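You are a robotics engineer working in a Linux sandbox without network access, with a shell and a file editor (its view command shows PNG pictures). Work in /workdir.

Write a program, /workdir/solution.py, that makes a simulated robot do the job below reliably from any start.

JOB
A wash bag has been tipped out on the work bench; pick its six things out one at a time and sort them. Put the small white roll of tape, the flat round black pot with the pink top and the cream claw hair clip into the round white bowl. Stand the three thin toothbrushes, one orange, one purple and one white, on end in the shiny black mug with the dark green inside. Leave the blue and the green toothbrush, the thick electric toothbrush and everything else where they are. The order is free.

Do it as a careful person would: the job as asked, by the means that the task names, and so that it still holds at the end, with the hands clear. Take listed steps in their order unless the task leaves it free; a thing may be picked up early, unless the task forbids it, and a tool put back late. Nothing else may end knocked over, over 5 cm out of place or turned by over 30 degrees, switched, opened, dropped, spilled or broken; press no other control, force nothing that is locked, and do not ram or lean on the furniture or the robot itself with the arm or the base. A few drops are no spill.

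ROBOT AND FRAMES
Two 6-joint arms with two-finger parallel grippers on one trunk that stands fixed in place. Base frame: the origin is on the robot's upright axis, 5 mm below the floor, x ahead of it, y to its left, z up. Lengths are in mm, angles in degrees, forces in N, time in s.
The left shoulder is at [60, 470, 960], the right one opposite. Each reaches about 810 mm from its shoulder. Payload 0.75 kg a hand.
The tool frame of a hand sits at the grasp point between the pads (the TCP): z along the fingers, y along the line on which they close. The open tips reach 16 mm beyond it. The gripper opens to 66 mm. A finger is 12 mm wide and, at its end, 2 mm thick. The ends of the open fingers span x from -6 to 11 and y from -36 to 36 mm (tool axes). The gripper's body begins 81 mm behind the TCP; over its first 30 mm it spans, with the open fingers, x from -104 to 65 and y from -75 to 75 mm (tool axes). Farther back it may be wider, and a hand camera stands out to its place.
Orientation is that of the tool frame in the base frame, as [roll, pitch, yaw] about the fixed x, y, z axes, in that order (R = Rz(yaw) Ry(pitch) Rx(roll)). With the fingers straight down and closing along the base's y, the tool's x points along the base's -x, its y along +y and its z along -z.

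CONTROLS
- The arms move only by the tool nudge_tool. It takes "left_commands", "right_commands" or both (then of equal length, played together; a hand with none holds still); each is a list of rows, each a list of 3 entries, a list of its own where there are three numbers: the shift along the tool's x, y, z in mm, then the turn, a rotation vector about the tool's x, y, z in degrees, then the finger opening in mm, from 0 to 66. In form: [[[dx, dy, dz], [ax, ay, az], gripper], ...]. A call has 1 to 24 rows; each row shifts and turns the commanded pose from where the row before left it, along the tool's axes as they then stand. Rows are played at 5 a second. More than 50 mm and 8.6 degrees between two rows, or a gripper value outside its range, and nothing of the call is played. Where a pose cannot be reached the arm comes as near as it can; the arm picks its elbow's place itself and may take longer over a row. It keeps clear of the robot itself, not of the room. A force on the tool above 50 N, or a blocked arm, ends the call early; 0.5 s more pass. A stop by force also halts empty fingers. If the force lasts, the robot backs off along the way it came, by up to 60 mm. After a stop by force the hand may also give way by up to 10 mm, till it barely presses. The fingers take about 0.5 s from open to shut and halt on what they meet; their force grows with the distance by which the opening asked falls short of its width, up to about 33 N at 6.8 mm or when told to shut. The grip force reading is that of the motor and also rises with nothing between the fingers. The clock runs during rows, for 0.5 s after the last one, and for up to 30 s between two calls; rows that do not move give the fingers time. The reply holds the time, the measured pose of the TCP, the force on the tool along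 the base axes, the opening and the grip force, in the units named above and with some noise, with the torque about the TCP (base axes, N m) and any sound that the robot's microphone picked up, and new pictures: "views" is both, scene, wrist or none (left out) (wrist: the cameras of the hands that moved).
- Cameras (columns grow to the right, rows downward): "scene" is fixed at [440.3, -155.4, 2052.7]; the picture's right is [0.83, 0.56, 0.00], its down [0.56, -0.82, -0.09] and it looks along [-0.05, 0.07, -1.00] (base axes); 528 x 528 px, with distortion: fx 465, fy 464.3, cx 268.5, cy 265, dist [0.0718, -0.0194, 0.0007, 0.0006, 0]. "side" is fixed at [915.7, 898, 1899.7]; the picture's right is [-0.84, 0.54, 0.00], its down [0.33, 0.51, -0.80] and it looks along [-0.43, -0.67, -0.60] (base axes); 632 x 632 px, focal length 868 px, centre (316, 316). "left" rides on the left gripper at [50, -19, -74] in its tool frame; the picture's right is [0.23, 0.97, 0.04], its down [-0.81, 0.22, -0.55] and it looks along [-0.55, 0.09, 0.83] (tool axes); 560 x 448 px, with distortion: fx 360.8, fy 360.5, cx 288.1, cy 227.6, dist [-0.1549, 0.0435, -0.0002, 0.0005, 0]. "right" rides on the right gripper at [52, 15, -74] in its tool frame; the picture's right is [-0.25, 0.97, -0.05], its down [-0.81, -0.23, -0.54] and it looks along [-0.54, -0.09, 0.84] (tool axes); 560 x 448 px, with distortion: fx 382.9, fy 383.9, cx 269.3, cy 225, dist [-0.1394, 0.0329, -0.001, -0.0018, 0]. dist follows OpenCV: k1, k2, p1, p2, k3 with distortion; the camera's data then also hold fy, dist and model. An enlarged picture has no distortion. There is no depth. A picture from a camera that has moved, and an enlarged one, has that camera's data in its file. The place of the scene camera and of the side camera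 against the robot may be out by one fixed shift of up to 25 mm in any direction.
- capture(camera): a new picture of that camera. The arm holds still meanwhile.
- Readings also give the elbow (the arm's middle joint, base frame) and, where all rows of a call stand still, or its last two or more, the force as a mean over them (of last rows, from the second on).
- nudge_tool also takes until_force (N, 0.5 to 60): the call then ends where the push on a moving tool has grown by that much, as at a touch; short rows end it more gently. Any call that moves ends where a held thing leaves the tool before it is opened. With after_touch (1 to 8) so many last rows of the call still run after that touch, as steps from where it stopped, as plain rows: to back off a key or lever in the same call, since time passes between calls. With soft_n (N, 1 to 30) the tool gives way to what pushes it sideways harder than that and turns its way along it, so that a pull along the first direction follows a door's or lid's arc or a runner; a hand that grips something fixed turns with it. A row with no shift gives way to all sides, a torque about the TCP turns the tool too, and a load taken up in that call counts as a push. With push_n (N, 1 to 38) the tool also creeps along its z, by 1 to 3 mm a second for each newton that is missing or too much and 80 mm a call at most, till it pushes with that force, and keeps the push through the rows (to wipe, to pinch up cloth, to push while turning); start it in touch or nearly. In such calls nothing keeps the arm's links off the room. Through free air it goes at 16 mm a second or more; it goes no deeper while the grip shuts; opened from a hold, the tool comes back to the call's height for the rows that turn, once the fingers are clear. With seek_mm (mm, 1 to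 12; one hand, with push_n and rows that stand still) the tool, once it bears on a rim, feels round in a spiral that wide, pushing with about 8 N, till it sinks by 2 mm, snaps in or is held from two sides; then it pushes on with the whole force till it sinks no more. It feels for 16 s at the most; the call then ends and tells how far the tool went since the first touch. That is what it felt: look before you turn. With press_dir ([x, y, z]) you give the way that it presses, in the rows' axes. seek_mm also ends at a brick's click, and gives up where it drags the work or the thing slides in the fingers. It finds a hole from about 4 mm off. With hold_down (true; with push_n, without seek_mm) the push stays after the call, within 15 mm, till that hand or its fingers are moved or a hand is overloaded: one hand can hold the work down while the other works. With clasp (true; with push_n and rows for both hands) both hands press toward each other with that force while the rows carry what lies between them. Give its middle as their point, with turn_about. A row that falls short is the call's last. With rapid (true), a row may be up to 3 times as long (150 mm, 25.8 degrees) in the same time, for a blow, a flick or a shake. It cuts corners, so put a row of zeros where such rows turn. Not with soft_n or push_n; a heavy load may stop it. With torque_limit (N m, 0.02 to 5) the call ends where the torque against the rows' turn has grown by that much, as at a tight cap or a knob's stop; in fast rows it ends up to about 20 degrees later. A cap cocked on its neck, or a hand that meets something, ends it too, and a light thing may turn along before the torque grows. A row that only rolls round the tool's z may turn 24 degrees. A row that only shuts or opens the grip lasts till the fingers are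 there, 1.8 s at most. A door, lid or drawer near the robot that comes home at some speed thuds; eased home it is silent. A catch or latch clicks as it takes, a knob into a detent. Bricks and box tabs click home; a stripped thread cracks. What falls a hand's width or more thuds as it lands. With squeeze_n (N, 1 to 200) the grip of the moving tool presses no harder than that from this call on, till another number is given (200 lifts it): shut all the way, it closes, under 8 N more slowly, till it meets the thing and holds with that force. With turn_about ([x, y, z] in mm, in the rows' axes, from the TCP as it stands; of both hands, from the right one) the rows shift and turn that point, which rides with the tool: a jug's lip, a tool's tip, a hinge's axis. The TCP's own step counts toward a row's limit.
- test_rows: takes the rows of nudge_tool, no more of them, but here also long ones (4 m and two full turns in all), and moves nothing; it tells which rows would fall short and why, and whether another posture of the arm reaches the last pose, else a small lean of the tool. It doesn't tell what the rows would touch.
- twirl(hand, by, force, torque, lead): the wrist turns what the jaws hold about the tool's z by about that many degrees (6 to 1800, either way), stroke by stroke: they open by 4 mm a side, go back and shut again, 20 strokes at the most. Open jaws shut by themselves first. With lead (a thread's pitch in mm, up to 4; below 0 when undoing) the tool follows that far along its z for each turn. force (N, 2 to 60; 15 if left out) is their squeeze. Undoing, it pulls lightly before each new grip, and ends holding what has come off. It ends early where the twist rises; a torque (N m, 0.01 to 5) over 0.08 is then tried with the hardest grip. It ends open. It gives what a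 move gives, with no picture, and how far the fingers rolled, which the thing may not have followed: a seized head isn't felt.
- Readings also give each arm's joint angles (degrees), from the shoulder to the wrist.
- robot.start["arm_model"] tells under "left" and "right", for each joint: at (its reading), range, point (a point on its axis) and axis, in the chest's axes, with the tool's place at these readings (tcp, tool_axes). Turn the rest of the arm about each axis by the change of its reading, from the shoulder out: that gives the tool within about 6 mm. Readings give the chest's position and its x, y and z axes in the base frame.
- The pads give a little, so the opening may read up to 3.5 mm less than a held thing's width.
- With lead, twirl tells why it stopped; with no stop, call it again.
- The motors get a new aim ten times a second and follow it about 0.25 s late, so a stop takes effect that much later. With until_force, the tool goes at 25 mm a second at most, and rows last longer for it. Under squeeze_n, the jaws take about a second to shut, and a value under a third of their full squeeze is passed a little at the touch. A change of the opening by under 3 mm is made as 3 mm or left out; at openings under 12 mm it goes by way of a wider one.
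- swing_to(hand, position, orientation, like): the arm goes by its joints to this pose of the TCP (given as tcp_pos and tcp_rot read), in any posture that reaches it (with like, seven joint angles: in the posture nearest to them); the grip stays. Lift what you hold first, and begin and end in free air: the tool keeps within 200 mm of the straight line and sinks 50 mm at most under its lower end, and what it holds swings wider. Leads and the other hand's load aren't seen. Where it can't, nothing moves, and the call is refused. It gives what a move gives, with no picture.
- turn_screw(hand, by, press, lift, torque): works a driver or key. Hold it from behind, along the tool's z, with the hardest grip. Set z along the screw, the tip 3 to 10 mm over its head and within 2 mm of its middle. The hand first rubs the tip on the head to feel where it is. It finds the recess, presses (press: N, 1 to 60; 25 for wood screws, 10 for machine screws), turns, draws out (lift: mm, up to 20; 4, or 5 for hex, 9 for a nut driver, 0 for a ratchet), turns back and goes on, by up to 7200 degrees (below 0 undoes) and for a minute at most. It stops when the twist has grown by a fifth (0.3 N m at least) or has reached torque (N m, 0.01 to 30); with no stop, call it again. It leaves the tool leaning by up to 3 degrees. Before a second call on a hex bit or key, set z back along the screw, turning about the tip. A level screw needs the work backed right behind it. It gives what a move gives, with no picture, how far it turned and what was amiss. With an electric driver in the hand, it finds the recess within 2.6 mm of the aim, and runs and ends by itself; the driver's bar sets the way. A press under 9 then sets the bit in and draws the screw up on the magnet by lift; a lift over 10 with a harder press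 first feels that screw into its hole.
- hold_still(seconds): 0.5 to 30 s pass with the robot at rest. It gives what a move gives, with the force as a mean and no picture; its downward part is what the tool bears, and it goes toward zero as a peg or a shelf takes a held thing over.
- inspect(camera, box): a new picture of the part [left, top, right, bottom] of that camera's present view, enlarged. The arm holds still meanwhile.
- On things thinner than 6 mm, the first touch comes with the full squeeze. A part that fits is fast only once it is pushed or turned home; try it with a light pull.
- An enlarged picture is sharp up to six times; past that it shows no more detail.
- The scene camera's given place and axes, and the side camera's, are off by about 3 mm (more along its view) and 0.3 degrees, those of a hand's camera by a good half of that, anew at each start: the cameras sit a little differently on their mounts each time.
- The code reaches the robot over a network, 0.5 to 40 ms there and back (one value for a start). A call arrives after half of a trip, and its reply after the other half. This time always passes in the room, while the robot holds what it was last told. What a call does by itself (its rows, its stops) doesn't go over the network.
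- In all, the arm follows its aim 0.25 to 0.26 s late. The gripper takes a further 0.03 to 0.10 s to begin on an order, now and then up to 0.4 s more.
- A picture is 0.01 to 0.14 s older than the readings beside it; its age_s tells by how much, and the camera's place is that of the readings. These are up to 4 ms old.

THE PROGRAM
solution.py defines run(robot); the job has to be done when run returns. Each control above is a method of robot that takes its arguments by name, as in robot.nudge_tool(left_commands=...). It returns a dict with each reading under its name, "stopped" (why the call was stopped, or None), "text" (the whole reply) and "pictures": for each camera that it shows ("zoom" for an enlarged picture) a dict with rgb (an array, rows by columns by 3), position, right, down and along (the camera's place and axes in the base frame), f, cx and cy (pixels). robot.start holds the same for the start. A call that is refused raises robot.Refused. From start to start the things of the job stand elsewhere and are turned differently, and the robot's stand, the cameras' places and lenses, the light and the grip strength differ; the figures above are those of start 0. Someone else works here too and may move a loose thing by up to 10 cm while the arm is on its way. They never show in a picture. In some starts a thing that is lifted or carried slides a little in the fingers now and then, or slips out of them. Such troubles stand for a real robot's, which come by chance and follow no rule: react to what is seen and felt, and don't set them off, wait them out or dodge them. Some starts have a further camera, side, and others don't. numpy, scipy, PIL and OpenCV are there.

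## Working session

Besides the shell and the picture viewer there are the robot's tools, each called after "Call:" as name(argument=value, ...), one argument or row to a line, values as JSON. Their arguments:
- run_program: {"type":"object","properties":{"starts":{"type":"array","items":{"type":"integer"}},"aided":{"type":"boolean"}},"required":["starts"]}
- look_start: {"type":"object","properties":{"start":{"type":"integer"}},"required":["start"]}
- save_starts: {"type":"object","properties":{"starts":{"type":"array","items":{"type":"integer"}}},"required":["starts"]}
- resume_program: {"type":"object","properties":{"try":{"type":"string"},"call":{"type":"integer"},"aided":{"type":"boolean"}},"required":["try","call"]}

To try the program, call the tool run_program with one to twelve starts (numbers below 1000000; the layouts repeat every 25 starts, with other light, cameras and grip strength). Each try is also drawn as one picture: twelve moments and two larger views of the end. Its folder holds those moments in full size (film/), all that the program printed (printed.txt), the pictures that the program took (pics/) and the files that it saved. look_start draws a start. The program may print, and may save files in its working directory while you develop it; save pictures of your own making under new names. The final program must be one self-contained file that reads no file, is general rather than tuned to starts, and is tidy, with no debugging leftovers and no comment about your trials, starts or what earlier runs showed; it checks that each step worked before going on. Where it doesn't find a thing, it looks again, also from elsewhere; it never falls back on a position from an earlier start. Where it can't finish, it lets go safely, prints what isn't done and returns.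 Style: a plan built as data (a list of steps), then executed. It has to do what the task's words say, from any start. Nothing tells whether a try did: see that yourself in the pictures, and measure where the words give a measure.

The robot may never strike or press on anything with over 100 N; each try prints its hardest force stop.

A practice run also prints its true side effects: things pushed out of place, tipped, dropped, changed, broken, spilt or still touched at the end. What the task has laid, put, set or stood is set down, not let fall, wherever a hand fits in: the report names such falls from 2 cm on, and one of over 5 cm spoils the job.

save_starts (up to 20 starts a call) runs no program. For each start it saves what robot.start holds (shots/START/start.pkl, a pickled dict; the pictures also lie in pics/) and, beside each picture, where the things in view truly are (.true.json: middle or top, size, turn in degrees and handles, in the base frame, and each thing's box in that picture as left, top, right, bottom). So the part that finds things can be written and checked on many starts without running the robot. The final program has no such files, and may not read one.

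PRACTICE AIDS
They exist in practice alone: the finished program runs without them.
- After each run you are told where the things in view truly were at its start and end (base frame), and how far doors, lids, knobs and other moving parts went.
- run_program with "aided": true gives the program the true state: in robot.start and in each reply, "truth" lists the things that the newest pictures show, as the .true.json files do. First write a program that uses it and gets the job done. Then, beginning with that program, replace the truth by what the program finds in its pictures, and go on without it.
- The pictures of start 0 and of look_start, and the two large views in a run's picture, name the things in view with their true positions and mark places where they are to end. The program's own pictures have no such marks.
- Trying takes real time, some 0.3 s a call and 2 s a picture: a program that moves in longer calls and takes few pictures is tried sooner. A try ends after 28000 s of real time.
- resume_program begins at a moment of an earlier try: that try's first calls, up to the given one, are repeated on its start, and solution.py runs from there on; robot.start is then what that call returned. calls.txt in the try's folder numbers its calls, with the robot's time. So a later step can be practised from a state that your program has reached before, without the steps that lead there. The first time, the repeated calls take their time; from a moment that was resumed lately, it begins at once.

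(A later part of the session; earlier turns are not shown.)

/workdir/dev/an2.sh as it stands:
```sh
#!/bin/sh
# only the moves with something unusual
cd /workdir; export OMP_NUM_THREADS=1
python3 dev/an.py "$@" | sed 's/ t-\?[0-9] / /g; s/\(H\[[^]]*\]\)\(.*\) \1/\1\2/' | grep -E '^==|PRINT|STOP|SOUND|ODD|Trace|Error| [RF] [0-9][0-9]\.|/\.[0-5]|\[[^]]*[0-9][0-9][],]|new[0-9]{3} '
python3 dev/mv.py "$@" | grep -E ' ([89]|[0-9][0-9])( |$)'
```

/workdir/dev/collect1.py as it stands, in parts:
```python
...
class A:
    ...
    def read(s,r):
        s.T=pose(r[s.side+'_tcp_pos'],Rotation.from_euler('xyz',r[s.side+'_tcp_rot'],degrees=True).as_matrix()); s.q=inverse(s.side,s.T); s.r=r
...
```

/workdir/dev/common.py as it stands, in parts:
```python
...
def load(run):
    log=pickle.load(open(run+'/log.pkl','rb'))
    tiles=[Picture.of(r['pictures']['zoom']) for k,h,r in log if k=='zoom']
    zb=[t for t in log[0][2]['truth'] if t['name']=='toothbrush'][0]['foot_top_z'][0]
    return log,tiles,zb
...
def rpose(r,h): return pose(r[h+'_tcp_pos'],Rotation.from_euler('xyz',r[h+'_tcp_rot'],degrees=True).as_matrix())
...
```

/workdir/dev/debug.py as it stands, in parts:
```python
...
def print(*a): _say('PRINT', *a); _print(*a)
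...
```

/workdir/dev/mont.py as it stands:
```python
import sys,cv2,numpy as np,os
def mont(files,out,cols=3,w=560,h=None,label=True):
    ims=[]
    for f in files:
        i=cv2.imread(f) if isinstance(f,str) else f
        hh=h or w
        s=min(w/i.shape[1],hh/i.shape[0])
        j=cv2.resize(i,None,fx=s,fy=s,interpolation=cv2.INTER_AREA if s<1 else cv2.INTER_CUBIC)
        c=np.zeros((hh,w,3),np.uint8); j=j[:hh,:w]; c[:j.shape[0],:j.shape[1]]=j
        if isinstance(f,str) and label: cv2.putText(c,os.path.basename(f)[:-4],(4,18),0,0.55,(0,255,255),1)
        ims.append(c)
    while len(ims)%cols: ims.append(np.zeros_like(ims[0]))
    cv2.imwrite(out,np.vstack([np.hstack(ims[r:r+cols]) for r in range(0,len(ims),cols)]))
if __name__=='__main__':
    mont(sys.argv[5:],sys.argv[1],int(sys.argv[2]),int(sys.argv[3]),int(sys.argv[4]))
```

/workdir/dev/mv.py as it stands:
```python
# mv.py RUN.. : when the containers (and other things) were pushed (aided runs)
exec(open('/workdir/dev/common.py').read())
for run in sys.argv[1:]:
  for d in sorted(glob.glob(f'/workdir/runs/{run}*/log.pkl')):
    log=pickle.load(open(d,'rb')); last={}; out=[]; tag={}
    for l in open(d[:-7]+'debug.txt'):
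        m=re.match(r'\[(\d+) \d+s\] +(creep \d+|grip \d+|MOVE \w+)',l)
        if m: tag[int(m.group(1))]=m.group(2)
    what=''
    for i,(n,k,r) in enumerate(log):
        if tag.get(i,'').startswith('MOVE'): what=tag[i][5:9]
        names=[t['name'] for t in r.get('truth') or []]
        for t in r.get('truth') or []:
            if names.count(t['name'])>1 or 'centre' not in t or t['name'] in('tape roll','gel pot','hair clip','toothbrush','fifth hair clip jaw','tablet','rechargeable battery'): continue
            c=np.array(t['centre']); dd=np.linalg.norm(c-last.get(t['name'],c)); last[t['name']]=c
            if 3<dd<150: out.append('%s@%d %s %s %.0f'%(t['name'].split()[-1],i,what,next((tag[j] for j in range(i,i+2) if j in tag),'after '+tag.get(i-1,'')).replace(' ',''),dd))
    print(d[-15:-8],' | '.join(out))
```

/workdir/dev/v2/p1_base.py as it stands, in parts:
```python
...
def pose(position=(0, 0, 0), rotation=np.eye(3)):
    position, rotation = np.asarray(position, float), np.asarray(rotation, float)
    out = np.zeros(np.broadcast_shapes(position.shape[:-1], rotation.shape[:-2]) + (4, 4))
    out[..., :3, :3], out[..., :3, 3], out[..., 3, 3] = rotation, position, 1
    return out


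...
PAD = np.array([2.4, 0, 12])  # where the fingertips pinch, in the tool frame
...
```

Call:
run_program(
  starts=[207,211,214,215,217,218,219,222],
  aided=true,
)

```text
start 207: the program ran to its end; ended at 417 s after 340 calls; force stops 0; side effects: none; picture: runs/014_start207/film.png
truly, at the start (base frame, mm): tape roll middle [470.0, -87.0, 904.0], turned 93.0 degrees; washing bowl middle [398.0, 242.0, 918.0], turned -116.0 degrees; gel pot middle [341.0, -36.0, 895.0], turned 164.0 degrees; hair clip middle [371.0, -209.0, 906.0], turned 88.0 degrees; toothbrush middle [542.0, -88.0, 894.0], turned 113.0 degrees; tooth mug middle [530.0, -423.0, 938.0], turned 180.0 degrees; toothbrush middle [487.0, -109.0, 894.0], turned 94.0 degrees; toothbrush middle [455.0, -116.0, 894.0], turned 91.0 degrees; fifth hair clip jaw middle [386.0, -211.0, 906.0], turned to -0.0 degrees (shut 0.0, open 45.0); cleaning cloth middle [392.0, 485.0, 889.0], its own corners [[492.0, 423.0, 889.0], [455.0, 580.0, 889.0], [296.0, 545.0, 889.0], [334.0, 387.0, 890.0]], 100% lying open; water jug middle [568.0, 505.0, 949.0], turned 53.0 degrees; folded glasses middle [426.0, 671.0, 907.0], turned -97.0 degrees; saline bottle cap middle [638.0, -265.0, 1000.0], turned -42.0 degrees; saline bottle middle [639.0, -265.0, 946.0], turned -42.0 degrees; scarf ring middle [581.0, 629.0, 894.0], turned 93.0 degrees; comb middle [566.0, 282.0, 888.0], turned -120.0 degrees
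truly, at the end (base frame, mm): tape roll middle [377.0, 261.0, 899.0], turned 36.0 degrees; washing bowl middle [395.0, 245.0, 918.0], turned -114.0 degrees; gel pot middle [411.0, 232.0, 908.0], turned -171.0 degrees; hair clip middle [398.0, 276.0, 930.0], turned -73.0 degrees; toothbrush middle [505.0, -426.0, 970.0], turned -139.0 degrees; tooth mug middle [530.0, -423.0, 938.0], turned 180.0 degrees; toothbrush middle [553.0, -434.0, 975.0], turned -24.0 degrees; toothbrush middle [527.0, -447.0, 973.0], turned -62.0 degrees; cleaning cloth middle [392.0, 485.0, 889.0], its own corners [[492.0, 423.0, 889.0], [455.0, 580.0, 889.0], [296.0, 545.0, 889.0], [334.0, 387.0, 890.0]], 100% lying open; folded glasses middle [426.0, 671.0, 907.0], turned -97.0 degrees; fifth hair clip jaw middle [383.0, 275.0, 931.0], turned to -0.0 degrees (shut 0.0, open 45.0); water jug middle [568.0, 505.0, 949.0], turned 53.0 degrees; scarf ring middle [581.0, 629.0, 894.0], turned 93.0 degrees
truly, parts that move: fifth hair clip jaw turns from 0 (shut) to 45 (open) degrees: -0 at the start, -0 to 42.9 on the way, -0 at the end; pill crusher lever turns from -75 (shut) to 0 (open) degrees: -75 at the start, -75 to -75 on the way, -75 at the end; battery tester slider slides from 0 (shut) to 14 (open) mm: -0 at the start, -0 to -0 on the way, -0 at the end; dental drawer slides from 0 (shut) to 341 (open) mm: -0 at the start, -0 to -0 on the way, -0 at the end; second monday morning lid turns from 0 (shut) to 115 (open) degrees: -0 at the start, -0 to -0 on the way, -0 at the end; second tuesday morning lid turns from 0 (shut) to 115 (open) degrees: -0 at the start, -0 to -0 on the way, -0 at the end; tablet drawer slides from 0 (shut) to 341 (open) mm: 0 at the start, 0 to 0 on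 the way, 0 at the end
the mug is no longer where it was

start 211: the program ran to its end; ended at 394 s after 252 calls; force stops 0; side effects: none; picture: runs/014_start211/film.png
truly, at the start (base frame, mm): tape roll middle [509.0, 13.0, 817.0], turned 97.0 degrees; washing bowl middle [445.0, 261.0, 831.0], turned -39.0 degrees; gel pot middle [422.0, -29.0, 810.0], turned 48.0 degrees; hair clip middle [427.0, -119.0, 820.0], turned 153.0 degrees; toothbrush middle [568.0, -9.0, 808.0], turned 104.0 degrees; tooth mug middle [523.0, -204.0, 848.0], turned 177.0 degrees; toothbrush middle [531.0, -14.0, 808.0], turned 98.0 degrees; toothbrush middle [493.0, -15.0, 808.0], turned 99.0 degrees; fifth hair clip jaw middle [435.0, -108.0, 820.0], turned to -0.0 degrees (shut 0.0, open 45.0); rechargeable battery middle [590.0, 165.0, 811.0], turned -71.0 degrees; pill crusher lever middle [639.0, -218.0, 891.0], turned to -75.0 degrees (shut -75.0, open 0.0); rechargeable battery middle [614.0, 174.0, 811.0], turned -71.0 degrees; battery tray middle [625.0, 178.0, 809.0], turned -71.0 degrees; comb middle [585.0, 331.0, 803.0], turned -102.0 degrees; rechargeable battery middle [637.0, 182.0, 811.0], turned -71.0 degrees; rechargeable battery middle [661.0, 190.0, 811.0], turned -71.0 degrees
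truly, at the end (base frame, mm): tape roll middle [467.0, 256.0, 812.0], turned 158.0 degrees; washing bowl middle [444.0, 259.0, 831.0], turned -39.0 degrees; gel pot middle [431.0, 245.0, 822.0], turned -15.0 degrees; hair clip middle [451.0, 293.0, 829.0], turned -12.0 degrees; toothbrush middle [541.0, -213.0, 878.0], turned -53.0 degrees; tooth mug middle [523.0, -204.0, 848.0], turned 177.0 degrees; toothbrush middle [519.0, -226.0, 879.0], turned -66.0 degrees; toothbrush middle [534.0, -220.0, 875.0], turned -60.0 degrees; cleaning cloth middle [419.0, 524.0, 804.0], its own corners [[511.0, 472.0, 804.0], [472.0, 612.0, 804.0], [331.0, 575.0, 804.0], [371.0, 435.0, 805.0]], 100% lying open; folded glasses middle [443.0, 693.0, 820.0], turned -94.0 degrees; second monday morning lid middle [492.0, -664.0, 821.0], turned to -0.0 degrees (shut 0.0, open 115.0); second tuesday morning lid middle [496.0, -688.0, 821.0], turned to -0.0 degrees (shut 0.0, open 115.0); second wednesday morning lid middle [501.0, -713.0, 821.0], turned to -0.0 degrees (shut 0.0, open 115.0)
truly, parts that move: fifth hair clip jaw turns from 0 (shut) to 45 (open) degrees: -0 at the start, -0 to -0 on the way, -0 at the end; pill crusher lever turns from -75 (shut) to 0 (open) degrees: -75 at the start, -75 to -75 on the way, -75 at the end; second monday morning lid turns from 0 (shut) to 115 (open) degrees: -0 at the start, -0 to -0 on the way, -0 at the end; second tuesday morning lid turns from 0 (shut) to 115 (open) degrees: -0 at the start, -0 to -0 on the way, -0 at the end; second wednesday morning lid turns from 0 (shut) to 115 (open) degrees: -0 at the start, -0 to -0 on the way, -0 at the end; battery tester slider slides from 0 (shut) to 13 (open) mm: -0 at the start, -0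 to -0 on the way, -0 at the end; dental drawer slides from 0 (shut) to 306 (open) mm: 0 at the start, 0 to 0 on the way, 0 at the end; tablet drawer slides from 0 (shut) to 306 (open) mm: 0 at the start, 0 to 0 on the way, 0 at the end
the purple toothbrush is no longer where it was

start 214: the program ran to its end; ended at 272 s after 200 calls; force stops 0; side effects: none; picture: runs/014_start214/film.png
truly, at the start (base frame, mm): tape roll middle [470.0, 156.0, 923.0], turned 97.0 degrees; washing bowl middle [421.0, 363.0, 939.0], turned 105.0 degrees; gel pot middle [411.0, 157.0, 915.0], turned -173.0 degrees; hair clip middle [409.0, 71.0, 927.0], turned 82.0 degrees; toothbrush middle [520.0, 125.0, 912.0], turned 96.0 degrees; tooth mug middle [553.0, -86.0, 957.0], turned 92.0 degrees; toothbrush middle [490.0, 128.0, 912.0], turned 96.0 degrees; toothbrush middle [457.0, 128.0, 912.0], turned 97.0 degrees; second monday morning lid middle [467.0, -614.0, 926.0], turned to -0.0 degrees (shut 0.0, open 115.0); second tuesday morning lid middle [472.0, -642.0, 926.0], turned to -0.0 degrees (shut 0.0, open 115.0); fifth hair clip jaw middle [425.0, 67.0, 926.0], turned to -0.0 degrees (shut 0.0, open 45.0); second wednesday morning lid middle [478.0, -669.0, 926.0], turned to -0.0 degrees (shut 0.0, open 115.0); second thursday morning lid middle [483.0, -697.0, 926.0], turned to -0.0 degrees (shut 0.0, open 115.0); morning pill organiser middle [486.0, -696.0, 914.0], turned -79.0 degrees; second sunday morning lid middle [499.0, -780.0, 926.0], turned to -0.0 degrees (shut 0.0, open 115.0)
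truly, at the end (base frame, mm): tape roll middle [441.0, 380.0, 918.0], turned 153.0 degrees; washing bowl middle [422.0, 363.0, 939.0], turned 104.0 degrees; gel pot middle [442.0, 383.0, 937.0], turned -85.0 degrees; hair clip middle [402.0, 341.0, 931.0], turned 131.0 degrees; toothbrush middle [582.0, -71.0, 1002.0], turned -2.0 degrees; tooth mug middle [554.0, -86.0, 957.0], turned 92.0 degrees; toothbrush middle [576.0, -90.0, 992.0], turned 16.0 degrees; toothbrush middle [542.0, -105.0, 991.0], turned -98.0 degrees; cleaning cloth middle [355.0, 732.0, 908.0], its own corners [[461.0, 676.0, 907.0], [413.0, 834.0, 907.0], [254.0, 788.0, 907.0], [302.0, 630.0, 908.0]], 100% lying open; second monday morning lid middle [467.0, -614.0, 926.0], turned to -0.0 degrees (shut 0.0, open 115.0); second tuesday morning lid middle [472.0, -642.0, 926.0], turned to -0.0 degrees (shut 0.0, open 115.0); second wednesday morning lid middle [478.0, -669.0, 926.0], turned to -0.0 degrees (shut 0.0, open 115.0); fifth hair clip jaw middle [415.0, 350.0, 931.0], turned to -0.0 degrees (shut 0.0, open 45.0); second thursday morning lid middle [483.0, -697.0, 926.0], turned to -0.0 degrees (shut 0.0, open 115.0); comb middle [519.0, 543.0, 906.0], turned -117.0 degrees; morning pill organiser middle [486.0, -696.0, 914.0], turned -79.0 degrees
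truly, parts that move: second monday morning lid turns from 0 (shut) to 115 (open) degrees: -0 at the start, -0 to -0 on the way, -0 at the end; second tuesday morning lid turns from 0 (shut) to 115 (open) degrees: -0 at the start, -0 to -0 on the way, -0 at the end; fifth hair clip jaw turns from 0 (shut) to 45 (open) degrees: -0 at the start, -0 to -0 on the way, -0 at the end; second wednesday morning lid turns from 0 (shut) to 115 (open) degrees: -0 at the start, -0 to -0 on the way, -0 at the end; second thursday morning lid turns from 0 (shut) to 115 (open) degrees: -0 at the start, -0 to -0 on the way, -0 at the end; second sunday morning lid turns from 0 (shut) to 115 (open) degrees: -0 at the start, -0 to -0 on the way, -0 at the end; battery tester slider slides from 0 (shut) to 15 (open) mm: -0 at the start, -0 to -0 on the way, -0 at the end; pill crusher lever turns from -75 (shut) to 0 (open) degrees: -75 at the start, -75 to -75 on the way, -75 at the end

start 215: the program ran to its end; ended at 359 s after 247 calls; force stops 0; side effects: gel pot was dropped, not set down; gel pot was let fall 11 cm into its place; picture: runs/014_start215/film.png
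truly, at the start (base frame, mm): tape roll middle [476.0, -10.0, 923.0], turned 81.0 degrees; washing bowl middle [447.0, 196.0, 942.0], turned 78.0 degrees; gel pot middle [389.0, -3.0, 918.0], turned 177.0 degrees; hair clip middle [364.0, -89.0, 930.0], turned 86.0 degrees; toothbrush middle [502.0, -48.0, 915.0], turned 88.0 degrees; tooth mug middle [485.0, -249.0, 960.0], turned 86.0 degrees; toothbrush middle [459.0, -47.0, 915.0], turned 85.0 degrees; toothbrush middle [423.0, -46.0, 915.0], turned 84.0 degrees; cleaning cloth middle [432.0, 575.0, 911.0], its own corners [[526.0, 500.0, 911.0], [507.0, 664.0, 911.0], [343.0, 649.0, 911.0], [362.0, 484.0, 911.0]], 100% lying open; tablet middle [547.0, -536.0, 915.0], turned -110.0 degrees; tablet middle [558.0, -503.0, 915.0], turned -110.0 degrees; tablet middle [570.0, -470.0, 915.0], turned -110.0 degrees; tablet dish middle [577.0, -509.0, 914.0], turned -110.0 degrees; second monday morning lid middle [298.0, -772.0, 928.0], turned to -0.0 degrees (shut 0.0, open 115.0); tablet middle [584.0, -549.0, 915.0], turned -110.0 degrees; tablet middle [595.0, -516.0, 915.0], turned -110.0 degrees
truly, at the end (base frame, mm): tape roll middle [434.0, 221.0, 921.0], turned -161.0 degrees; washing bowl middle [446.0, 198.0, 942.0], turned 78.0 degrees; gel pot middle [468.0, 192.0, 932.0], turned -140.0 degrees; hair clip middle [429.0, 160.0, 944.0], turned 135.0 degrees; toothbrush middle [495.0, -226.0, 997.0], turned 33.0 degrees; tooth mug middle [485.0, -249.0, 960.0], turned 86.0 degrees; toothbrush middle [508.0, -246.0, 995.0], turned 29.0 degrees; toothbrush middle [501.0, -233.0, 992.0], turned 28.0 degrees; cleaning cloth middle [432.0, 575.0, 911.0], its own corners [[526.0, 500.0, 911.0], [507.0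, 664.0, 911.0], [343.0, 649.0, 911.0], [362.0, 484.0, 911.0]], 100% lying open; second monday morning lid middle [298.0, -772.0, 928.0], turned to -0.0 degrees (shut 0.0, open 115.0); second tuesday morning lid middle [298.0, -799.0, 928.0], turned to -0.0 degrees (shut 0.0, open 115.0); second wednesday morning lid middle [298.0, -826.0, 928.0], turned to -0.0 degrees (shut 0.0, open 115.0); second thursday morning lid middle [298.0, -854.0, 928.0], turned to -0.0 degrees (shut 0.0, open 115.0); morning pill organiser middle [301.0, -854.0, 917.0], turned -90.0 degrees; folded glasses middle [490.0, 760.0, 929.0], turned -104.0 degrees; second friday morning lid middle [298.0, -881.0, 928.0], turned to -0.0 degrees (shut 0.0, open 115.0)
truly, parts that move: second monday morning lid turns from 0 (shut) to 115 (open) degrees: -0 at the start, -0 to -0 on the way, -0 at the end; second tuesday morning lid turns from 0 (shut) to 115 (open) degrees: -0 at the start, -0 to -0 on the way, -0 at the end; second wednesday morning lid turns from 0 (shut) to 115 (open) degrees: -0 at the start, -0 to -0 on the way, -0 at the end; second thursday morning lid turns from 0 (shut) to 115 (open) degrees: -0 at the start, -0 to -0 on the way, -0 at the end; fifth hair clip jaw turns from 0 (shut) to 45 (open) degrees: -0 at the start, -0 to -0 on the way, -0 at the end; pill crusher lever turns from -75 (shut) to 0 (open) degrees: -75 at the start, -75 to -75 on the way, -75 at the end; battery tester slider slides from 0 (shut) to 15 (open) mm: -0 at the start, -0 to -0 on the way, -0 at the end; second friday morning lid turns from 0 (shut) to 115 (open) degrees: -0 at the start, -0 to -0 on the way, -0 at the end
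stopped in row 9 (left hand): the held thing left the tool; the commanded pose is now the measured one

start 217: the program ran to its end; ended at 288 s after 190 calls; force stops 0; side effects: none; picture: runs/014_start217/film.png
truly, at the start (base frame, mm): tape roll middle [438.0, 44.0, 836.0], turned 93.0 degrees; washing bowl middle [386.0, 251.0, 848.0], turned 47.0 degrees; gel pot middle [339.0, 46.0, 828.0], turned -175.0 degrees; hair clip middle [378.0, -57.0, 838.0], turned -85.0 degrees; toothbrush middle [515.0, -21.0, 827.0], turned 108.0 degrees; tooth mug middle [396.0, -186.0, 868.0], turned -37.0 degrees; toothbrush middle [464.0, 17.0, 827.0], turned 97.0 degrees; toothbrush middle [421.0, 16.0, 827.0], turned 88.0 degrees; fifth hair clip jaw middle [365.0, -57.0, 838.0], turned to -0.0 degrees (shut 0.0, open 45.0); rechargeable battery middle [513.0, 124.0, 830.0], turned -56.0 degrees; pill crusher lever middle [577.0, -217.0, 912.0], turned to -75.0 degrees (shut -75.0, open 0.0); rechargeable battery middle [536.0, 140.0, 830.0], turned -56.0 degrees; battery tray middle [547.0, 148.0, 827.0], turned -56.0 degrees; rechargeable battery middle [560.0, 156.0, 830.0], turned -56.0 degrees; saline bottle cap middle [641.0, -122.0, 921.0], turned -135.0 degrees; rechargeable battery middle [583.0, 172.0, 830.0], turned -56.0 degrees
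truly, at the end (base frame, mm): tape roll middle [367.0, 252.0, 831.0], turned 98.0 degrees; washing bowl middle [386.0, 251.0, 848.0], turned 47.0 degrees; gel pot middle [405.0, 246.0, 840.0], turned 65.0 degrees; hair clip middle [367.0, 269.0, 856.0], turned 60.0 degrees; toothbrush middle [412.0, -202.0, 901.0], turned -12.0 degrees; tooth mug middle [396.0, -186.0, 868.0], turned -37.0 degrees; toothbrush middle [417.0, -176.0, 898.0], turned 0.0 degrees; toothbrush middle [415.0, -186.0, 898.0], turned -4.0 degrees; second monday morning lid middle [393.0, -652.0, 839.0], turned to -0.0 degrees (shut 0.0, open 115.0); cleaning cloth middle [368.0, 571.0, 823.0], its own corners [[460.0, 514.0, 823.0], [426.0, 659.0, 823.0], [280.0, 627.0, 823.0], [314.0, 481.0, 824.0]], 100% lying open; second tuesday morning lid middle [396.0, -677.0, 839.0], turned to -0.0 degrees (shut 0.0, open 115.0); second wednesday morning lid middle [399.0, -702.0, 839.0], turned to -0.0 degrees (shut 0.0, open 115.0); second thursday morning lid middle [402.0, -726.0, 839.0], turned to -0.0 degrees (shut 0.0, open 115.0); morning pill organiser middle [405.0, -726.0, 829.0], turned -83.0 degrees; second friday morning lid middle [405.0, -751.0, 839.0], turned to -0.0 degrees (shut 0.0, open 115.0); second saturday morning lid middle [408.0, -776.0, 839.0], turned to -0.0 degrees (shut 0.0, open 115.0)
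truly, parts that move: fifth hair clip jaw turns from 0 (shut) to 45 (open) degrees: -0 at the start, -0 to -0 on the way, -0 at the end; pill crusher lever turns from -75 (shut) to 0 (open) degrees: -75 at the start, -75 to -75 on the way, -75 at the end; second monday morning lid turns from 0 (shut) to 115 (open) degrees: -0 at the start, -0 to -0 on the way, -0 at the end; second tuesday morning lid turns from 0 (shut) to 115 (open) degrees: -0 at the start, -0 to -0 on the way, -0 at the end; second wednesday morning lid turns from 0 (shut) to 115 (open) degrees: -0 at the start, -0 to -0 on the way, -0 at the end; second thursday morning lid turns from 0 (shut) to 115 (open) degrees: -0 at the start, -0 to -0 on the way, -0 at the end; second friday morning lid turns from 0 (shut) to 115 (open) degrees: -0 at the start, -0 to -0 on the way, -0 at the end; battery tester slider slides from 0 (shut) to 13 (open) mm: -0 at the start, -0 to -0 on the way, -0 at the end

start 218: the program ran to its end; ended at 476 s after 357 calls; force stops 0; side effects: hair clip is still touched; picture: runs/014_start218/film.png
truly, at the start (base frame, mm): tape roll middle [454.0, -17.0, 911.0], turned 96.0 degrees; washing bowl middle [434.0, 210.0, 923.0], turned -53.0 degrees; gel pot middle [342.0, -6.0, 902.0], turned -141.0 degrees; hair clip middle [338.0, -159.0, 913.0], turned -122.0 degrees; toothbrush middle [528.0, -86.0, 901.0], turned -69.0 degrees; tooth mug middle [542.0, -391.0, 946.0], turned 110.0 degrees; toothbrush middle [468.0, -49.0, 901.0], turned 98.0 degrees; toothbrush middle [431.0, -47.0, 901.0], turned 93.0 degrees; fifth hair clip jaw middle [327.0, -150.0, 912.0], turned to -0.0 degrees (shut 0.0, open 45.0); cleaning cloth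 middle [346.0, 557.0, 897.0], its own corners [[450.0, 500.0, 897.0], [404.0, 657.0, 897.0], [245.0, 613.0, 896.0], [292.0, 456.0, 897.0]], 100% lying open; water jug middle [577.0, 528.0, 956.0], turned 102.0 degrees; saline bottle cap middle [624.0, -156.0, 1005.0], turned -118.0 degrees; folded glasses middle [371.0, 747.0, 915.0], turned -94.0 degrees; saline bottle middle [624.0, -156.0, 952.0], turned -118.0 degrees; comb middle [564.0, 340.0, 896.0], turned -75.0 degrees; scarf ring middle [529.0, 714.0, 902.0], turned 96.0 degrees
truly, at the end (base frame, mm): tape roll middle [447.0, 224.0, 906.0], turned -142.0 degrees; washing bowl middle [434.0, 210.0, 923.0], turned -53.0 degrees; gel pot middle [435.0, 207.0, 923.0], turned -145.0 degrees; hair clip middle [234.0, 582.0, 1145.0], turned 37.0 degrees; toothbrush middle [566.0, -397.0, 982.0], turned 23.0 degrees; tooth mug middle [542.0, -391.0, 946.0], turned 110.0 degrees; toothbrush middle [533.0, -368.0, 979.0], turned 140.0 degrees; toothbrush middle [526.0, -378.0, 979.0], turned 147.0 degrees; fifth hair clip jaw middle [241.0, 570.0, 1142.0], turned to -0.0 degrees (shut 0.0, open 45.0); cleaning cloth middle [346.0, 557.0, 897.0], its own corners [[450.0, 500.0, 897.0], [404.0, 657.0, 897.0], [245.0, 613.0, 896.0], [292.0, 456.0, 897.0]], 100% lying open; folded glasses middle [371.0, 747.0, 915.0], turned -94.0 degrees; second monday morning lid middle [444.0, -783.0, 915.0], turned to -0.0 degrees (shut 0.0, open 115.0); water jug middle [577.0, 528.0, 956.0], turned 102.0 degrees; second tuesday morning lid middle [449.0, -810.0, 915.0], turned to -0.0 degrees (shut 0.0, open 115.0); second wednesday morning lid middle [454.0, -837.0, 915.0], turned to -0.0 degrees (shut 0.0, open 115.0);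 second thursday morning lid middle [459.0, -864.0, 915.0], turned to -0.0 degrees (shut 0.0, open 115.0)
truly, parts that move: fifth hair clip jaw turns from 0 (shut) to 45 (open) degrees: -0 at the start, -0 to -0 on the way, -0 at the end; battery drawer slides from 0 (shut) to 345 (open) mm: 0 at the start, 0 to 0 on the way, 0 at the end; second monday morning lid turns from 0 (shut) to 115 (open) degrees: -0 at the start, -0 to -0 on the way, -0 at the end; second tuesday morning lid turns from 0 (shut) to 115 (open) degrees: -0 at the start, -0 to -0 on the way, -0 at the end; second wednesday morning lid turns from 0 (shut) to 115 (open) degrees: -0 at the start, -0 to -0 on the way, -0 at the end; battery tester slider slides from 0 (shut) to 15 (open) mm: -0 at the start, -0 to -0 on the way, -0 at the end; second thursday morning lid turns from 0 (shut) to 115 (open) degrees: -0 at the start, -0 to -0 on the way, -0 at the end; pill crusher lever turns from -75 (shut) to 0 (open) degrees: -75 at the start, -75 to -75 on the way, -75 at the end
the clip is not in sight
the clip is not in sight
the clip is not in sight
not done: the clip is not in the bowl

start 219: the program ran to its end; ended at 317 s after 233 calls; force stops 0; side effects: none; picture: runs/014_start219/film.png
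truly, at the start (base frame, mm): tape roll middle [506.0, -93.0, 856.0], turned 90.0 degrees; washing bowl middle [519.0, 129.0, 867.0], turned 155.0 degrees; gel pot middle [419.0, -15.0, 847.0], turned 67.0 degrees; hair clip middle [435.0, -190.0, 857.0], turned 85.0 degrees; toothbrush middle [542.0, -204.0, 846.0], turned 76.0 degrees; tooth mug middle [446.0, -394.0, 887.0], turned -7.0 degrees; toothbrush middle [517.0, -112.0, 846.0], turned 80.0 degrees; toothbrush middle [481.0, -120.0, 846.0], turned 83.0 degrees; fifth hair clip jaw middle [447.0, -193.0, 857.0], turned to -0.0 degrees (shut 0.0, open 45.0); pill crusher lever middle [553.0, -372.0, 932.0], turned to -75.0 degrees (shut -75.0, open 0.0); saline bottle cap middle [611.0, -296.0, 946.0], turned -131.0 degrees; saline bottle middle [611.0, -296.0, 895.0], turned -131.0 degrees; pill crusher middle [570.0, -405.0, 859.0], turned 27.0 degrees; rechargeable battery middle [639.0, 47.0, 850.0], turned -104.0 degrees
truly, at the end (base frame, mm): tape roll middle [530.0, 116.0, 851.0], turned 61.0 degrees; washing bowl middle [518.0, 128.0, 867.0], turned 156.0 degrees; gel pot middle [525.0, 118.0, 867.0], turned 67.0 degrees; hair clip middle [500.0, 102.0, 888.0], turned -126.0 degrees; toothbrush middle [441.0, -416.0, 921.0], turned -64.0 degrees; tooth mug middle [446.0, -394.0, 887.0], turned -7.0 degrees; toothbrush middle [467.0, -404.0, 921.0], turned -40.0 degrees; toothbrush middle [457.0, -416.0, 922.0], turned -44.0 degrees; second monday morning lid middle [339.0, -782.0, 858.0], turned to -0.0 degrees (shut 0.0, open 115.0); second tuesday morning lid middle [338.0, -807.0, 858.0], turned to -0.0 degrees (shut 0.0, open 115.0); second wednesday morning lid middle [337.0, -832.0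, 858.0], turned to -0.0 degrees (shut 0.0, open 115.0); pill crusher lever middle [553.0, -372.0, 932.0], turned to -75.0 degrees (shut -75.0, open 0.0); second thursday morning lid middle [336.0, -857.0, 858.0], turned to -0.0 degrees (shut 0.0, open 115.0); cleaning cloth middle [520.0, 446.0, 842.0], its own corners [[603.0, 373.0, 842.0], [593.0, 524.0, 842.0], [441.0, 517.0, 842.0], [452.0, 365.0, 842.0]], 100% lying open; morning pill organiser middle [339.0, -858.0, 848.0], turned -92.0 degrees; folded glasses middle [581.0, 612.0, 859.0], turned -106.0 degrees
truly, parts that move: fifth hair clip jaw turns from 0 (shut) to 45 (open) degrees: -0 at the start, -0 to 10 on the way, -0 at the end; pill crusher lever turns from -75 (shut) to 0 (open) degrees: -75 at the start, -75 to -75 on the way, -75 at the end; battery tester slider slides from 0 (shut) to 14 (open) mm: -0 at the start, -0 to -0 on the way, -0 at the end; dental drawer slides from 0 (shut) to 319 (open) mm: 0 at the start, 0 to 0 on the way, 0 at the end; second monday morning lid turns from 0 (shut) to 115 (open) degrees: -0 at the start, -0 to -0 on the way, -0 at the end; second tuesday morning lid turns from 0 (shut) to 115 (open) degrees: -0 at the start, -0 to -0 on the way, -0 at the end; second wednesday morning lid turns from 0 (shut) to 115 (open) degrees: -0 at the start, -0 to -0 on the way, -0 at the end; second thursday morning lid turns from 0 (shut) to 115 (open) degrees: -0 at the start, -0 to -0 on the way, -0 at the end

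start 222: the program ran to its end; ended at 287 s after 202 calls; force stops 0; side effects: none; picture: runs/014_start222/film.png
truly, at the start (base frame, mm): tape roll middle [450.0, -125.0, 917.0], turned 84.0 degrees; washing bowl middle [402.0, 150.0, 931.0], turned 178.0 degrees; gel pot middle [359.0, -46.0, 909.0], turned 26.0 degrees; hair clip middle [358.0, -324.0, 920.0], turned 53.0 degrees; toothbrush middle [498.0, -158.0, 907.0], turned 81.0 degrees; tooth mug middle [459.0, -481.0, 952.0], turned 118.0 degrees; toothbrush middle [465.0, -157.0, 907.0], turned 83.0 degrees; toothbrush middle [435.0, -141.0, 907.0], turned 84.0 degrees; fifth hair clip jaw middle [368.0, -335.0, 919.0], turned to -0.0 degrees (shut 0.0, open 45.0); cleaning cloth middle [461.0, 459.0, 903.0], its own corners [[552.0, 382.0, 903.0], [539.0, 545.0, 903.0], [375.0, 535.0, 902.0], [388.0, 371.0, 903.0]], 100% lying open; saline bottle cap middle [590.0, -255.0, 1002.0], turned -88.0 degrees; folded glasses middle [524.0, 640.0, 921.0], turned -106.0 degrees; saline bottle middle [590.0, -255.0, 953.0], turned -88.0 degrees; pill crusher lever middle [589.0, -412.0, 1000.0], turned to -75.0 degrees (shut -75.0, open 0.0); water jug middle [650.0, 450.0, 963.0], turned 58.0 degrees; battery tester slider middle [620.0, -169.0, 929.0], slid to -0.0 (shut 0.0, open 15.0)
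truly, at the end (base frame, mm): tape roll middle [379.0, 138.0, 912.0], turned -30.0 degrees; washing bowl middle [398.0, 152.0, 931.0], turned 178.0 degrees; gel pot middle [406.0, 171.0, 922.0], turned 161.0 degrees; hair clip middle [387.0, 133.0, 949.0], turned -125.0 degrees; toothbrush middle [477.0, -495.0, 985.0], turned -60.0 degrees; tooth mug middle [459.0, -481.0, 952.0], turned 118.0 degrees; toothbrush middle [458.0, -506.0, 985.0], turned -68.0 degrees; toothbrush middle [467.0, -500.0, 985.0], turned -65.0 degrees; cleaning cloth middle [461.0, 459.0, 903.0], its own corners [[552.0, 382.0, 903.0], [539.0, 545.0, 903.0], [375.0, 535.0, 902.0], [388.0, 371.0, 903.0]], 100% lying open; tablet middle [494.0, -615.0, 907.0], turned -101.0 degrees; tablet middle [488.0, -646.0, 907.0], turned -101.0 degrees; tablet middle [482.0, -677.0, 907.0], turned -101.0 degrees; folded glasses middle [524.0, 640.0, 921.0], turned -106.0 degrees; tablet dish middle [507.0, -650.0, 906.0], turned -101.0 degrees; tablet middle [531.0, -622.0, 907.0], turned -101.0 degrees; tablet middle [525.0, -653.0, 907.0], turned -101.0 degrees
truly, parts that move: fifth hair clip jaw turns from 0 (shut) to 45 (open) degrees: -0 at the start, -0 to -0 on the way, -0 at the end; pill crusher lever turns from -75 (shut) to 0 (open) degrees: -75 at the start, -75 to -75 on the way, -75 at the end; battery tester slider slides from 0 (shut) to 15 (open) mm: -0 at the start, -0 to -0 on the way, -0 at the end
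```

```bash
cd /workdir; grep -n "MOVE pot" -A14 runs/014_start215/debug.txt | cut -c1-230; grep "MOVE clip" -A22 runs/014_start218/debug.txt | cut -c1-230 | head -60
```

```text
25:[47 79s] MOVE pot left final cost 2.9 1.5s grasp [0.  0.  8.5] [0.25, -0.07, -0.97] open 66 q [-58.  43.  52.  10.  78. -50.] [-33.  20.  86.  -5.  62.  11.] goal [462. 192. 933.]
26-[49 88s] sight left True 0.72 [-3.3 -2.3 -3.2 -0.2 -0.1 -0.1]
27-[49 88s]   snapped pot [3.2 1.7 0. ] 0.93 vis 0.93 was 0.63
28-[53 91s]   creep 20 miss [-0.6  0.9  0.6] turn [1.4 1.7 0.5]
29-[54 92s]   creep 4 miss [-1.   0.6 -5.4] turn [0.7 1.2 0.3]
30-[55 93s]   creep 0 miss [-0.3 -0.3 -1. ] turn [-0.3  0.6  0.2]
31-[56 94s]   grip 0 -> 59.8
32-[58 99s] STOPPED stopped in row 9 (left hand): the held thing left the tool; the commanded pose is now the measured one
33-[58 99s] PRINT stopped in row 9 (left hand): the held thing left the tool; the commanded pose is now the measured one
34-[59 100s]   grip 0 -> 0.0
35-[66 103s]   new_area bowl 6290
36-[66 103s] view 0.6s bowl[448,205,0]/14 mug[486,-247,0]/4 oran[424,-41,0]/83 purp[461,-43,0]/85 whit[505,-44,0]/87 clip[371,-85,0]/86 tape*[448,230,4]/0 pot*[448,205,21]/0
37-[66 103s] MOVE clip left final cost 4.4 0.8s grasp [ 0.   0.  33.7] [-0.59, 0.0, -0.81] open 60 q [ -52.   43.   53.  -29.   61. -131.] [-47.  11.  98.  33.  53. 113.] goal [448. 181. 947.]
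38-[68 112s] sight left True 0.85 [-0.7 -3.9 -0.6  0.  -0.1 -0.1]
39-[68 112s]   snapped clip [0.6 2.6 0. ] 0.91 vis 0.91 was 0.60
[90 118s] MOVE clip right relay cost 7.0 1.0s grasp [ 0.  0. 28.] [-0.16, 0.0, -0.99] open 55 q [ 50.  22.  85.  -2.  83. -11.] [ 55.  42.  51.   4.  81. 141.] goal [370.  20. 896.]
[92 126s] sight right True 0.75 [-0.8  2.5 -1.6 -0.3 -0.2 -0.1]
[92 126s]   snapped clip [1.3 1.1 0. ] 0.86 vis 0.92 was 0.70
[93 127s]   creep 17 miss [ 0.4  0.4 -1.4] turn [-1.6  1.6 -0.2]
[94 128s]   creep 4 miss [0.9 0.5 1.2] turn [-0.2  0.3 -0.2]
[95 129s]   creep 0 miss [ 0.5 -0.4  0. ] turn [-0.2  0.3 -0.2]
[96 132s]   grip 0 -> 23.8
[100 141s]   creep 32 miss [-0.8 -0.4 -0.8] turn [-2.8  2.   0.1]
[101 142s]   creep 10 miss [-0.4 -1.7 -1.5] turn [-1.2  0.9 -0. ]
[102 142s]   creep 0 miss [ 0.4 -1.6 -1.1] turn [-0.4  0.4 -0. ]
[104 144s]   grip 55 -> 55.4
[118 152s] view 0.4s bowl[437,223,0]/10 mug[542,-382,0]/-10 oran[433,-35,0]/93 purp[470,-37,0]/98 whit[530,-74,0]/-69 clip[369,24,0]/-91 tape*[451,237,4]/0 pot*[435,224,21]/0
[118 152s] MOVE clip left final cost 3.5 0.7s grasp [ 0.   0.  27.2] [-0.0, 0.0, -1.0] open 55 q [ -54.   43.   48.   -4.   89. -143.] [-32.  22.  76.  -4.  82. 148.] goal [451. 223. 934.]
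[120 160s] sight left True 0.87 [ 0.1 -1.9 -1.8  0.2  0.2  0. ]
[120 160s]   snapped clip [0.1 1.2 0. ] 0.79 vis 0.92 was 0.74
[121 161s]   creep 18 miss [-1.1  0.2 -1.8] turn [ 0.9  1.1 -0.2]
[122 162s]   creep 4 miss [-0.8 -0.4 -3.4] turn [-0.3  0.5 -0.2]
[123 163s]   creep 0 miss [-0.1 -1.3  0.7] turn [-0.8  0.1 -0.1]
[124 168s]   grip 0 -> 27.7
[129 181s] sight left True 0.80 [ 2.6  0.5  0.9 -0.   0.   0. ]
[129 181s]   snapped bowl [-1.5  0.3  0. ] 0.80 vis 1.23 was 0.69
[130 182s]   creep 62 miss [-2.1  1.8  2.5] turn [ 4.5  6.8 -0.4]
[131 183s]   creep 50 miss [ 0.5 -0.6  1.8] turn [ 2.9  4.7 -0.4]
[132 184s]   creep 10 miss [-0.7  0.1 -1.5] turn [0.4 1.  0. ]
[133 185s]   creep 0 miss [ 0.4 -0.3  1.3] turn [-0.6 -0.5  0. ]
[135 187s]   grip 55 -> 55.1
[150 196s]   new_area bowl 12
[150 196s] view 0.8s bowl[437,223,0]/10 mug[542,-382,0]/-10 oran[433,-35,0]/93 purp[470,-37,0]/98 whit[530,-74,0]/-69 tape*[451,237,4]/0 pot*[435,224,21]/0
[152 201s] sight left True 0.73 [-1.7  0.9 -0.2 -0.  -0.2 -0. ]
[154 207s] sight left True 0.84 [ 0.1 -1.5  0.7  0.1  0.  -0. ]
[156 211s] sight left True 0.74 [ 1.1 -0.3  2.2  0.2  0.  -0.2]
[159 219s] sight right True 0.74 [-0.7 -1.2  0.2 -0.2  0.2 -0.1]
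[161 225s] sight right True 0.88 [ 1.1  0.3  0.5  0.  -0.2 -0. ]
[163 228s] sight right True 0.89 [ 0.2 -0.1  0.5  0.2 -0.1  0. ]
[164 232s] PRINT the clip is not in sight
```

```bash
cd /workdir && sh dev/an2.sh 014 | cut -c1-220; grep -h "left the tool" runs/0*/debug.txt | grep STOPPED | wc -l; grep -B3 "STOPPED.*left the tool" runs/0*/debug.txt | cut -c1-150
```

```text
5
runs/008_start5/debug.txt-[201 134s]   creep 4 miss [ 0.1  0.4 -4.9] turn [0.3 0.3 0.6]
runs/008_start5/debug.txt-[203 136s]   creep 0 miss [ 0.1  0.2 -1.5] turn [0.7 0.1 0.2]
runs/008_start5/debug.txt-[204 137s]   grip 0 -> 13.2
runs/008_start5/debug.txt:[205 139s] STOPPED stopped in row 6 (right hand): the held thing left the tool; the commanded pose is now the measured one
--
runs/008_start5/debug.txt-[219 156s]   creep 4 miss [ 0.1 -1.4 -2.8] turn [-0.5  0.   0.4]
runs/008_start5/debug.txt-[222 158s]   creep 0 miss [ 0.3  0.1 -1.4] turn [ 0.1 -0.2 -0.2]
runs/008_start5/debug.txt-[223 159s]   grip 0 -> 8.4
runs/008_start5/debug.txt:[224 161s] STOPPED stopped in row 6 (right hand): the held thing left the tool; the commanded pose is now the measured one
--
runs/013_start104/debug.txt-[83 136s]   creep 4 miss [2.4 1.5 0.6] turn [-0.6  0.1  0. ]
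runs/013_start104/debug.txt-[84 137s]   creep 0 miss [-0.9 -0.1 -0.3] turn [-0.9  0.8  0. ]
runs/013_start104/debug.txt-[85 140s]   grip 0 -> 29.7
runs/013_start104/debug.txt:[87 142s] STOPPED stopped in row 3 (right hand): the held thing left the tool; the commanded pose is now the measured one
--
runs/013_start108/debug.txt-[157 222s]   creep 4 miss [-0.3  0.4  1. ] turn [0.6 0.5 0.4]
runs/013_start108/debug.txt-[160 225s]   creep 0 miss [-0.2 -0.2  1.3] turn [ 0.2 -0.   0.1]
runs/013_start108/debug.txt-[161 226s]   grip 0 -> 9.4
runs/013_start108/debug.txt:[164 231s] STOPPED stopped in row 6 (left hand): the held thing left the tool; the commanded pose is now the measured one
--
runs/014_start215/debug.txt-[54 92s]   creep 4 miss [-1.   0.6 -5.4] turn [0.7 1.2 0.3]
runs/014_start215/debug.txt-[55 93s]   creep 0 miss [-0.3 -0.3 -1. ] turn [-0.3  0.6  0.2]
runs/014_start215/debug.txt-[56 94s]   grip 0 -> 59.8
runs/014_start215/debug.txt:[58 99s] STOPPED stopped in row 9 (left hand): the held thing left the tool; the commanded pose is now the measured oneTraceback (most recent call last):
  File "/workdir/dev/an.py", line 22, in <module>
    else: ev.append((i,'H[%s]'%f(t['centre']-c-off)+' t%.0f'%(t['tilt']-np.degrees(np.arccos(fr[2,2])))))
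                                 ~~~~~~~~~~~~~^~~~
TypeError: unsupported operand type(s) for -: 'float' and 'NoneType'
```

```bash
cd /workdir && cat > dev/t32.py <<'E'
# t32.py RUN lo hi name : readings and truth of a thing
exec(open('/workdir/dev/common.py').read())
log=pickle.load(open(f'/workdir/runs/{sys.argv[1]}/log.pkl','rb'))
for i in range(int(sys.argv[2]),int(sys.argv[3])+1):
    n,k,r=log[i]
    if n!='nudge_tool': continue
    side='left' if 'left_commands' in k else 'right'
    T=rpose(r,side)
    tr=[(np.array(t['centre']).round().tolist(),round(t.get('tilt',0)),round(t.get('turn',0))) for t in r.get('truth') or [] if t['name']==sys.argv[4]]
    print(i,'%.1f'%r['clock'],len(k[side+'_commands']),(T@pose(PAD))[:3,3],T[:3,2].round(2).tolist(),'o',r[side+'_opening'],'gf',r[side+'_gripper_force'],'F',r[side+'_force'],tr)
E
OMP_NUM_THREADS=1 python3 dev/t32.py 014_start215 53 61 'gel pot'; OMP_NUM_THREADS=1 python3 dev/t32.py 014_start218 120 139 'hair clip'; ls runs/014_start218/pics | sed -n '50,90p' | tr '\n' ' '
```

```text
53 91.3 1 [398.2   5.3 928.4] [0.24, -0.05, -0.97] o 65.9 gf 0.0 F [-10.7, 14.6, -2.0] [([389.0, -3.0, 918.0], 0, 0)]
54 92.0 1 [398.6   5.6 918.4] [0.23, -0.04, -0.97] o 65.9 gf 0.0 F [-0.5, 0.1, 4.9] [([389.0, -3.0, 918.0], 0, 0)]
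55 92.7 1 [397.8   6.5 910.2] [0.22, -0.02, -0.98] o 65.9 gf 0.1 F [-15.2, 22.7, -0.5] [([389.0, -3.0, 918.0], 0, 0)]
56 93.8 2 [397.8   6.3 910.2] [0.22, -0.02, -0.98] o 59.8 gf 27.0 F [4.9, -8.6, 10.0] [([389.0, -3.0, 918.0], 0, 0)]
57 95.7 7 [399.4   5.7 956.9] [0.26, -0.08, -0.96] o 59.8 gf 27.5 F [-1.0, 2.1, -11.7] [([391.0, -3.0, 965.0], 4, 0)]
58 98.6 12 [ 450.5  180.1 1088.5] [0.37, -0.33, -0.87] o 0.0 gf 21.3 F [-7.6, 4.7, -6.3] [([468.0, 192.0, 932.0], 158, 0)]
59 99.5 2 [ 450.5  180.1 1088.4] [0.37, -0.33, -0.87] o 0.0 gf 21.0 F [-7.0, 4.1, -6.8] [([468.0, 192.0, 932.0], 158, 0)]
60 103.1 15 [ 246.7  557.5 1142.6] [0.04, -0.01, -1.0] o 0.0 gf 20.6 F [10.9, 4.1, 8.5] [([468.0, 192.0, 932.0], 158, 0)]
120 159.9 1 [368.6  15.5 967.9] [-0.0, -0.09, -1.0] o 55.4 gf 0.0 F [-17.0, 24.6, -8.7] [([362.0, 12.0, 913.0], 0, 0)]
121 161.1 2 [368.3  16.2 941.2] [-0.03, -0.05, -1.0] o 55.4 gf 0.1 F [-11.3, 17.4, -4.7] [([362.0, 12.0, 913.0], 0, 0)]
122 161.9 1 [368.1  16.8 929.3] [-0.05, -0.03, -1.0] o 55.4 gf 0.2 F [3.3, -5.7, 6.8] [([362.0, 12.0, 913.0], 0, 0)]
123 162.6 1 [367.4  17.7 921.2] [-0.05, -0.02, -1.0] o 55.4 gf 0.0 F [-0.2, 3.8, 3.4] [([362.0, 12.0, 913.0], 0, 0)]
124 168.3 2 [365.2  16.9 917.6] [-0.06, -0.01, -1.0] o 27.7 gf 3.5 F [-12.4, 15.6, -2.4] [([360.0, 12.0, 913.0], 1, 0)]
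125 170.1 6 [367.4  16.1 968.1] [0.0, -0.09, -1.0] o 27.7 gf 3.8 F [4.2, -4.4, -6.4] [([362.0, 11.0, 964.0], 5, 0)]
126 175.6 24 [ 422.1  123.9 1029.3] [0.09, -0.16, -0.98] o 27.0 gf 5.5 F [19.0, -17.6, 8.3] [([428.0, 125.0, 1026.0], 9, 0)]
127 180.1 20 [ 447.2  211.5 1041.5] [0.14, -0.16, -0.98] o 27.0 gf 5.2 F [3.3, -2.7, 7.2] [([450.0, 204.0, 1040.0], 14, 0)]
129 180.9 1 [ 447.2  211.5 1041. ] [0.14, -0.16, -0.98] o 27.0 gf 5.6 F [2.1, -1.9, 8.2] [([450.0, 204.0, 1040.0], 13, 0)]
130 182.2 2 [ 449.3  210.2 1014.8] [0.08, -0.13, -0.99] o 27.0 gf 5.0 F [-3.1, 1.6, 1.8] [([452.0, 203.0, 1013.0], 10, 0)]
131 183.0 1 [ 446.6  212.5 1003.6] [0.05, -0.1, -0.99] o 27.0 gf 5.9 F [-10.4, 5.3, -3.3] [([450.0, 205.0, 1001.0], 7, 0)]
132 184.1 3 [448.  211.7 967.1] [-0.02, -0.06, -1.0] o 27.0 gf 5.7 F [-5.3, 3.1, 0.0] [([451.0, 205.0, 964.0], 3, 0)]
133 184.8 1 [446.9 212.1 954.4] [-0.05, -0.04, -1.0] o 27.0 gf 5.6 F [-11.4, 6.0, -1.1] [([450.0, 205.0, 951.0], 1, 0)]
134 185.6 1 [446.9 212.2 954.4] [-0.05, -0.04, -1.0] o 27.0 gf 5.4 F [-8.4, 5.4, -2.2] [([450.0, 205.0, 951.0], 1, 0)]
135 186.7 2 [447.3 212.7 954.4] [-0.05, -0.04, -1.0] o 55.1 gf 0.1 F [-7.6, 6.4, -3.4] [([451.0, 192.0, 951.0], 1, 0)]
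136 189.0 9 [ 448.4  212.8 1039.9] [0.14, -0.15, -0.98] o 55.1 gf 0.0 F [6.8, -4.7, -2.1] [([452.0, 191.0, 1040.0], 13, 0)]
137 194.6 24 [ 276.   546.5 1140.6] [0.05, 0.01, -1.0] o 55.1 gf 0.1 F [11.2, 2.1, 9.1] [([268.0, 570.0, 1142.0], 5, 0)]
138 195.8 3 [ 249.9  554.6 1143.8] [0.03, 0.0, -1.0] o 55.1 gf 0.0 F [10.4, 4.0, 9.6] [([235.0, 576.0, 1145.0], 4, 0)]
046_left.png 058_zoom.json 058_zoom.png 059_zoom.json 059_zoom.png 060_zoom.json 060_zoom.png 061_zoom.json 061_zoom.png 062_zoom.json 062_zoom.png 063_zoom.json 063_zoom.png 064_zoom.json 064_zoom.png 065_zoom.json 065_zoom.png 066_zoom.json 066_zoom.png 067_zoom.json 067_zoom.png 068_zoom.json 068_zoom.png 069_zoom.json 069_zoom.png 072_left.json 072_left.png 081_zoom.json 081_zoom.png 082_left.json 082_left.png 093_zoom.json 093_zoom.png 094_zoom.json 094_zoom.png 095_zoom.json 095_zoom.png 097_zoom.json 097_zoom.png 098_zoom.json 098_zoom.png 
```

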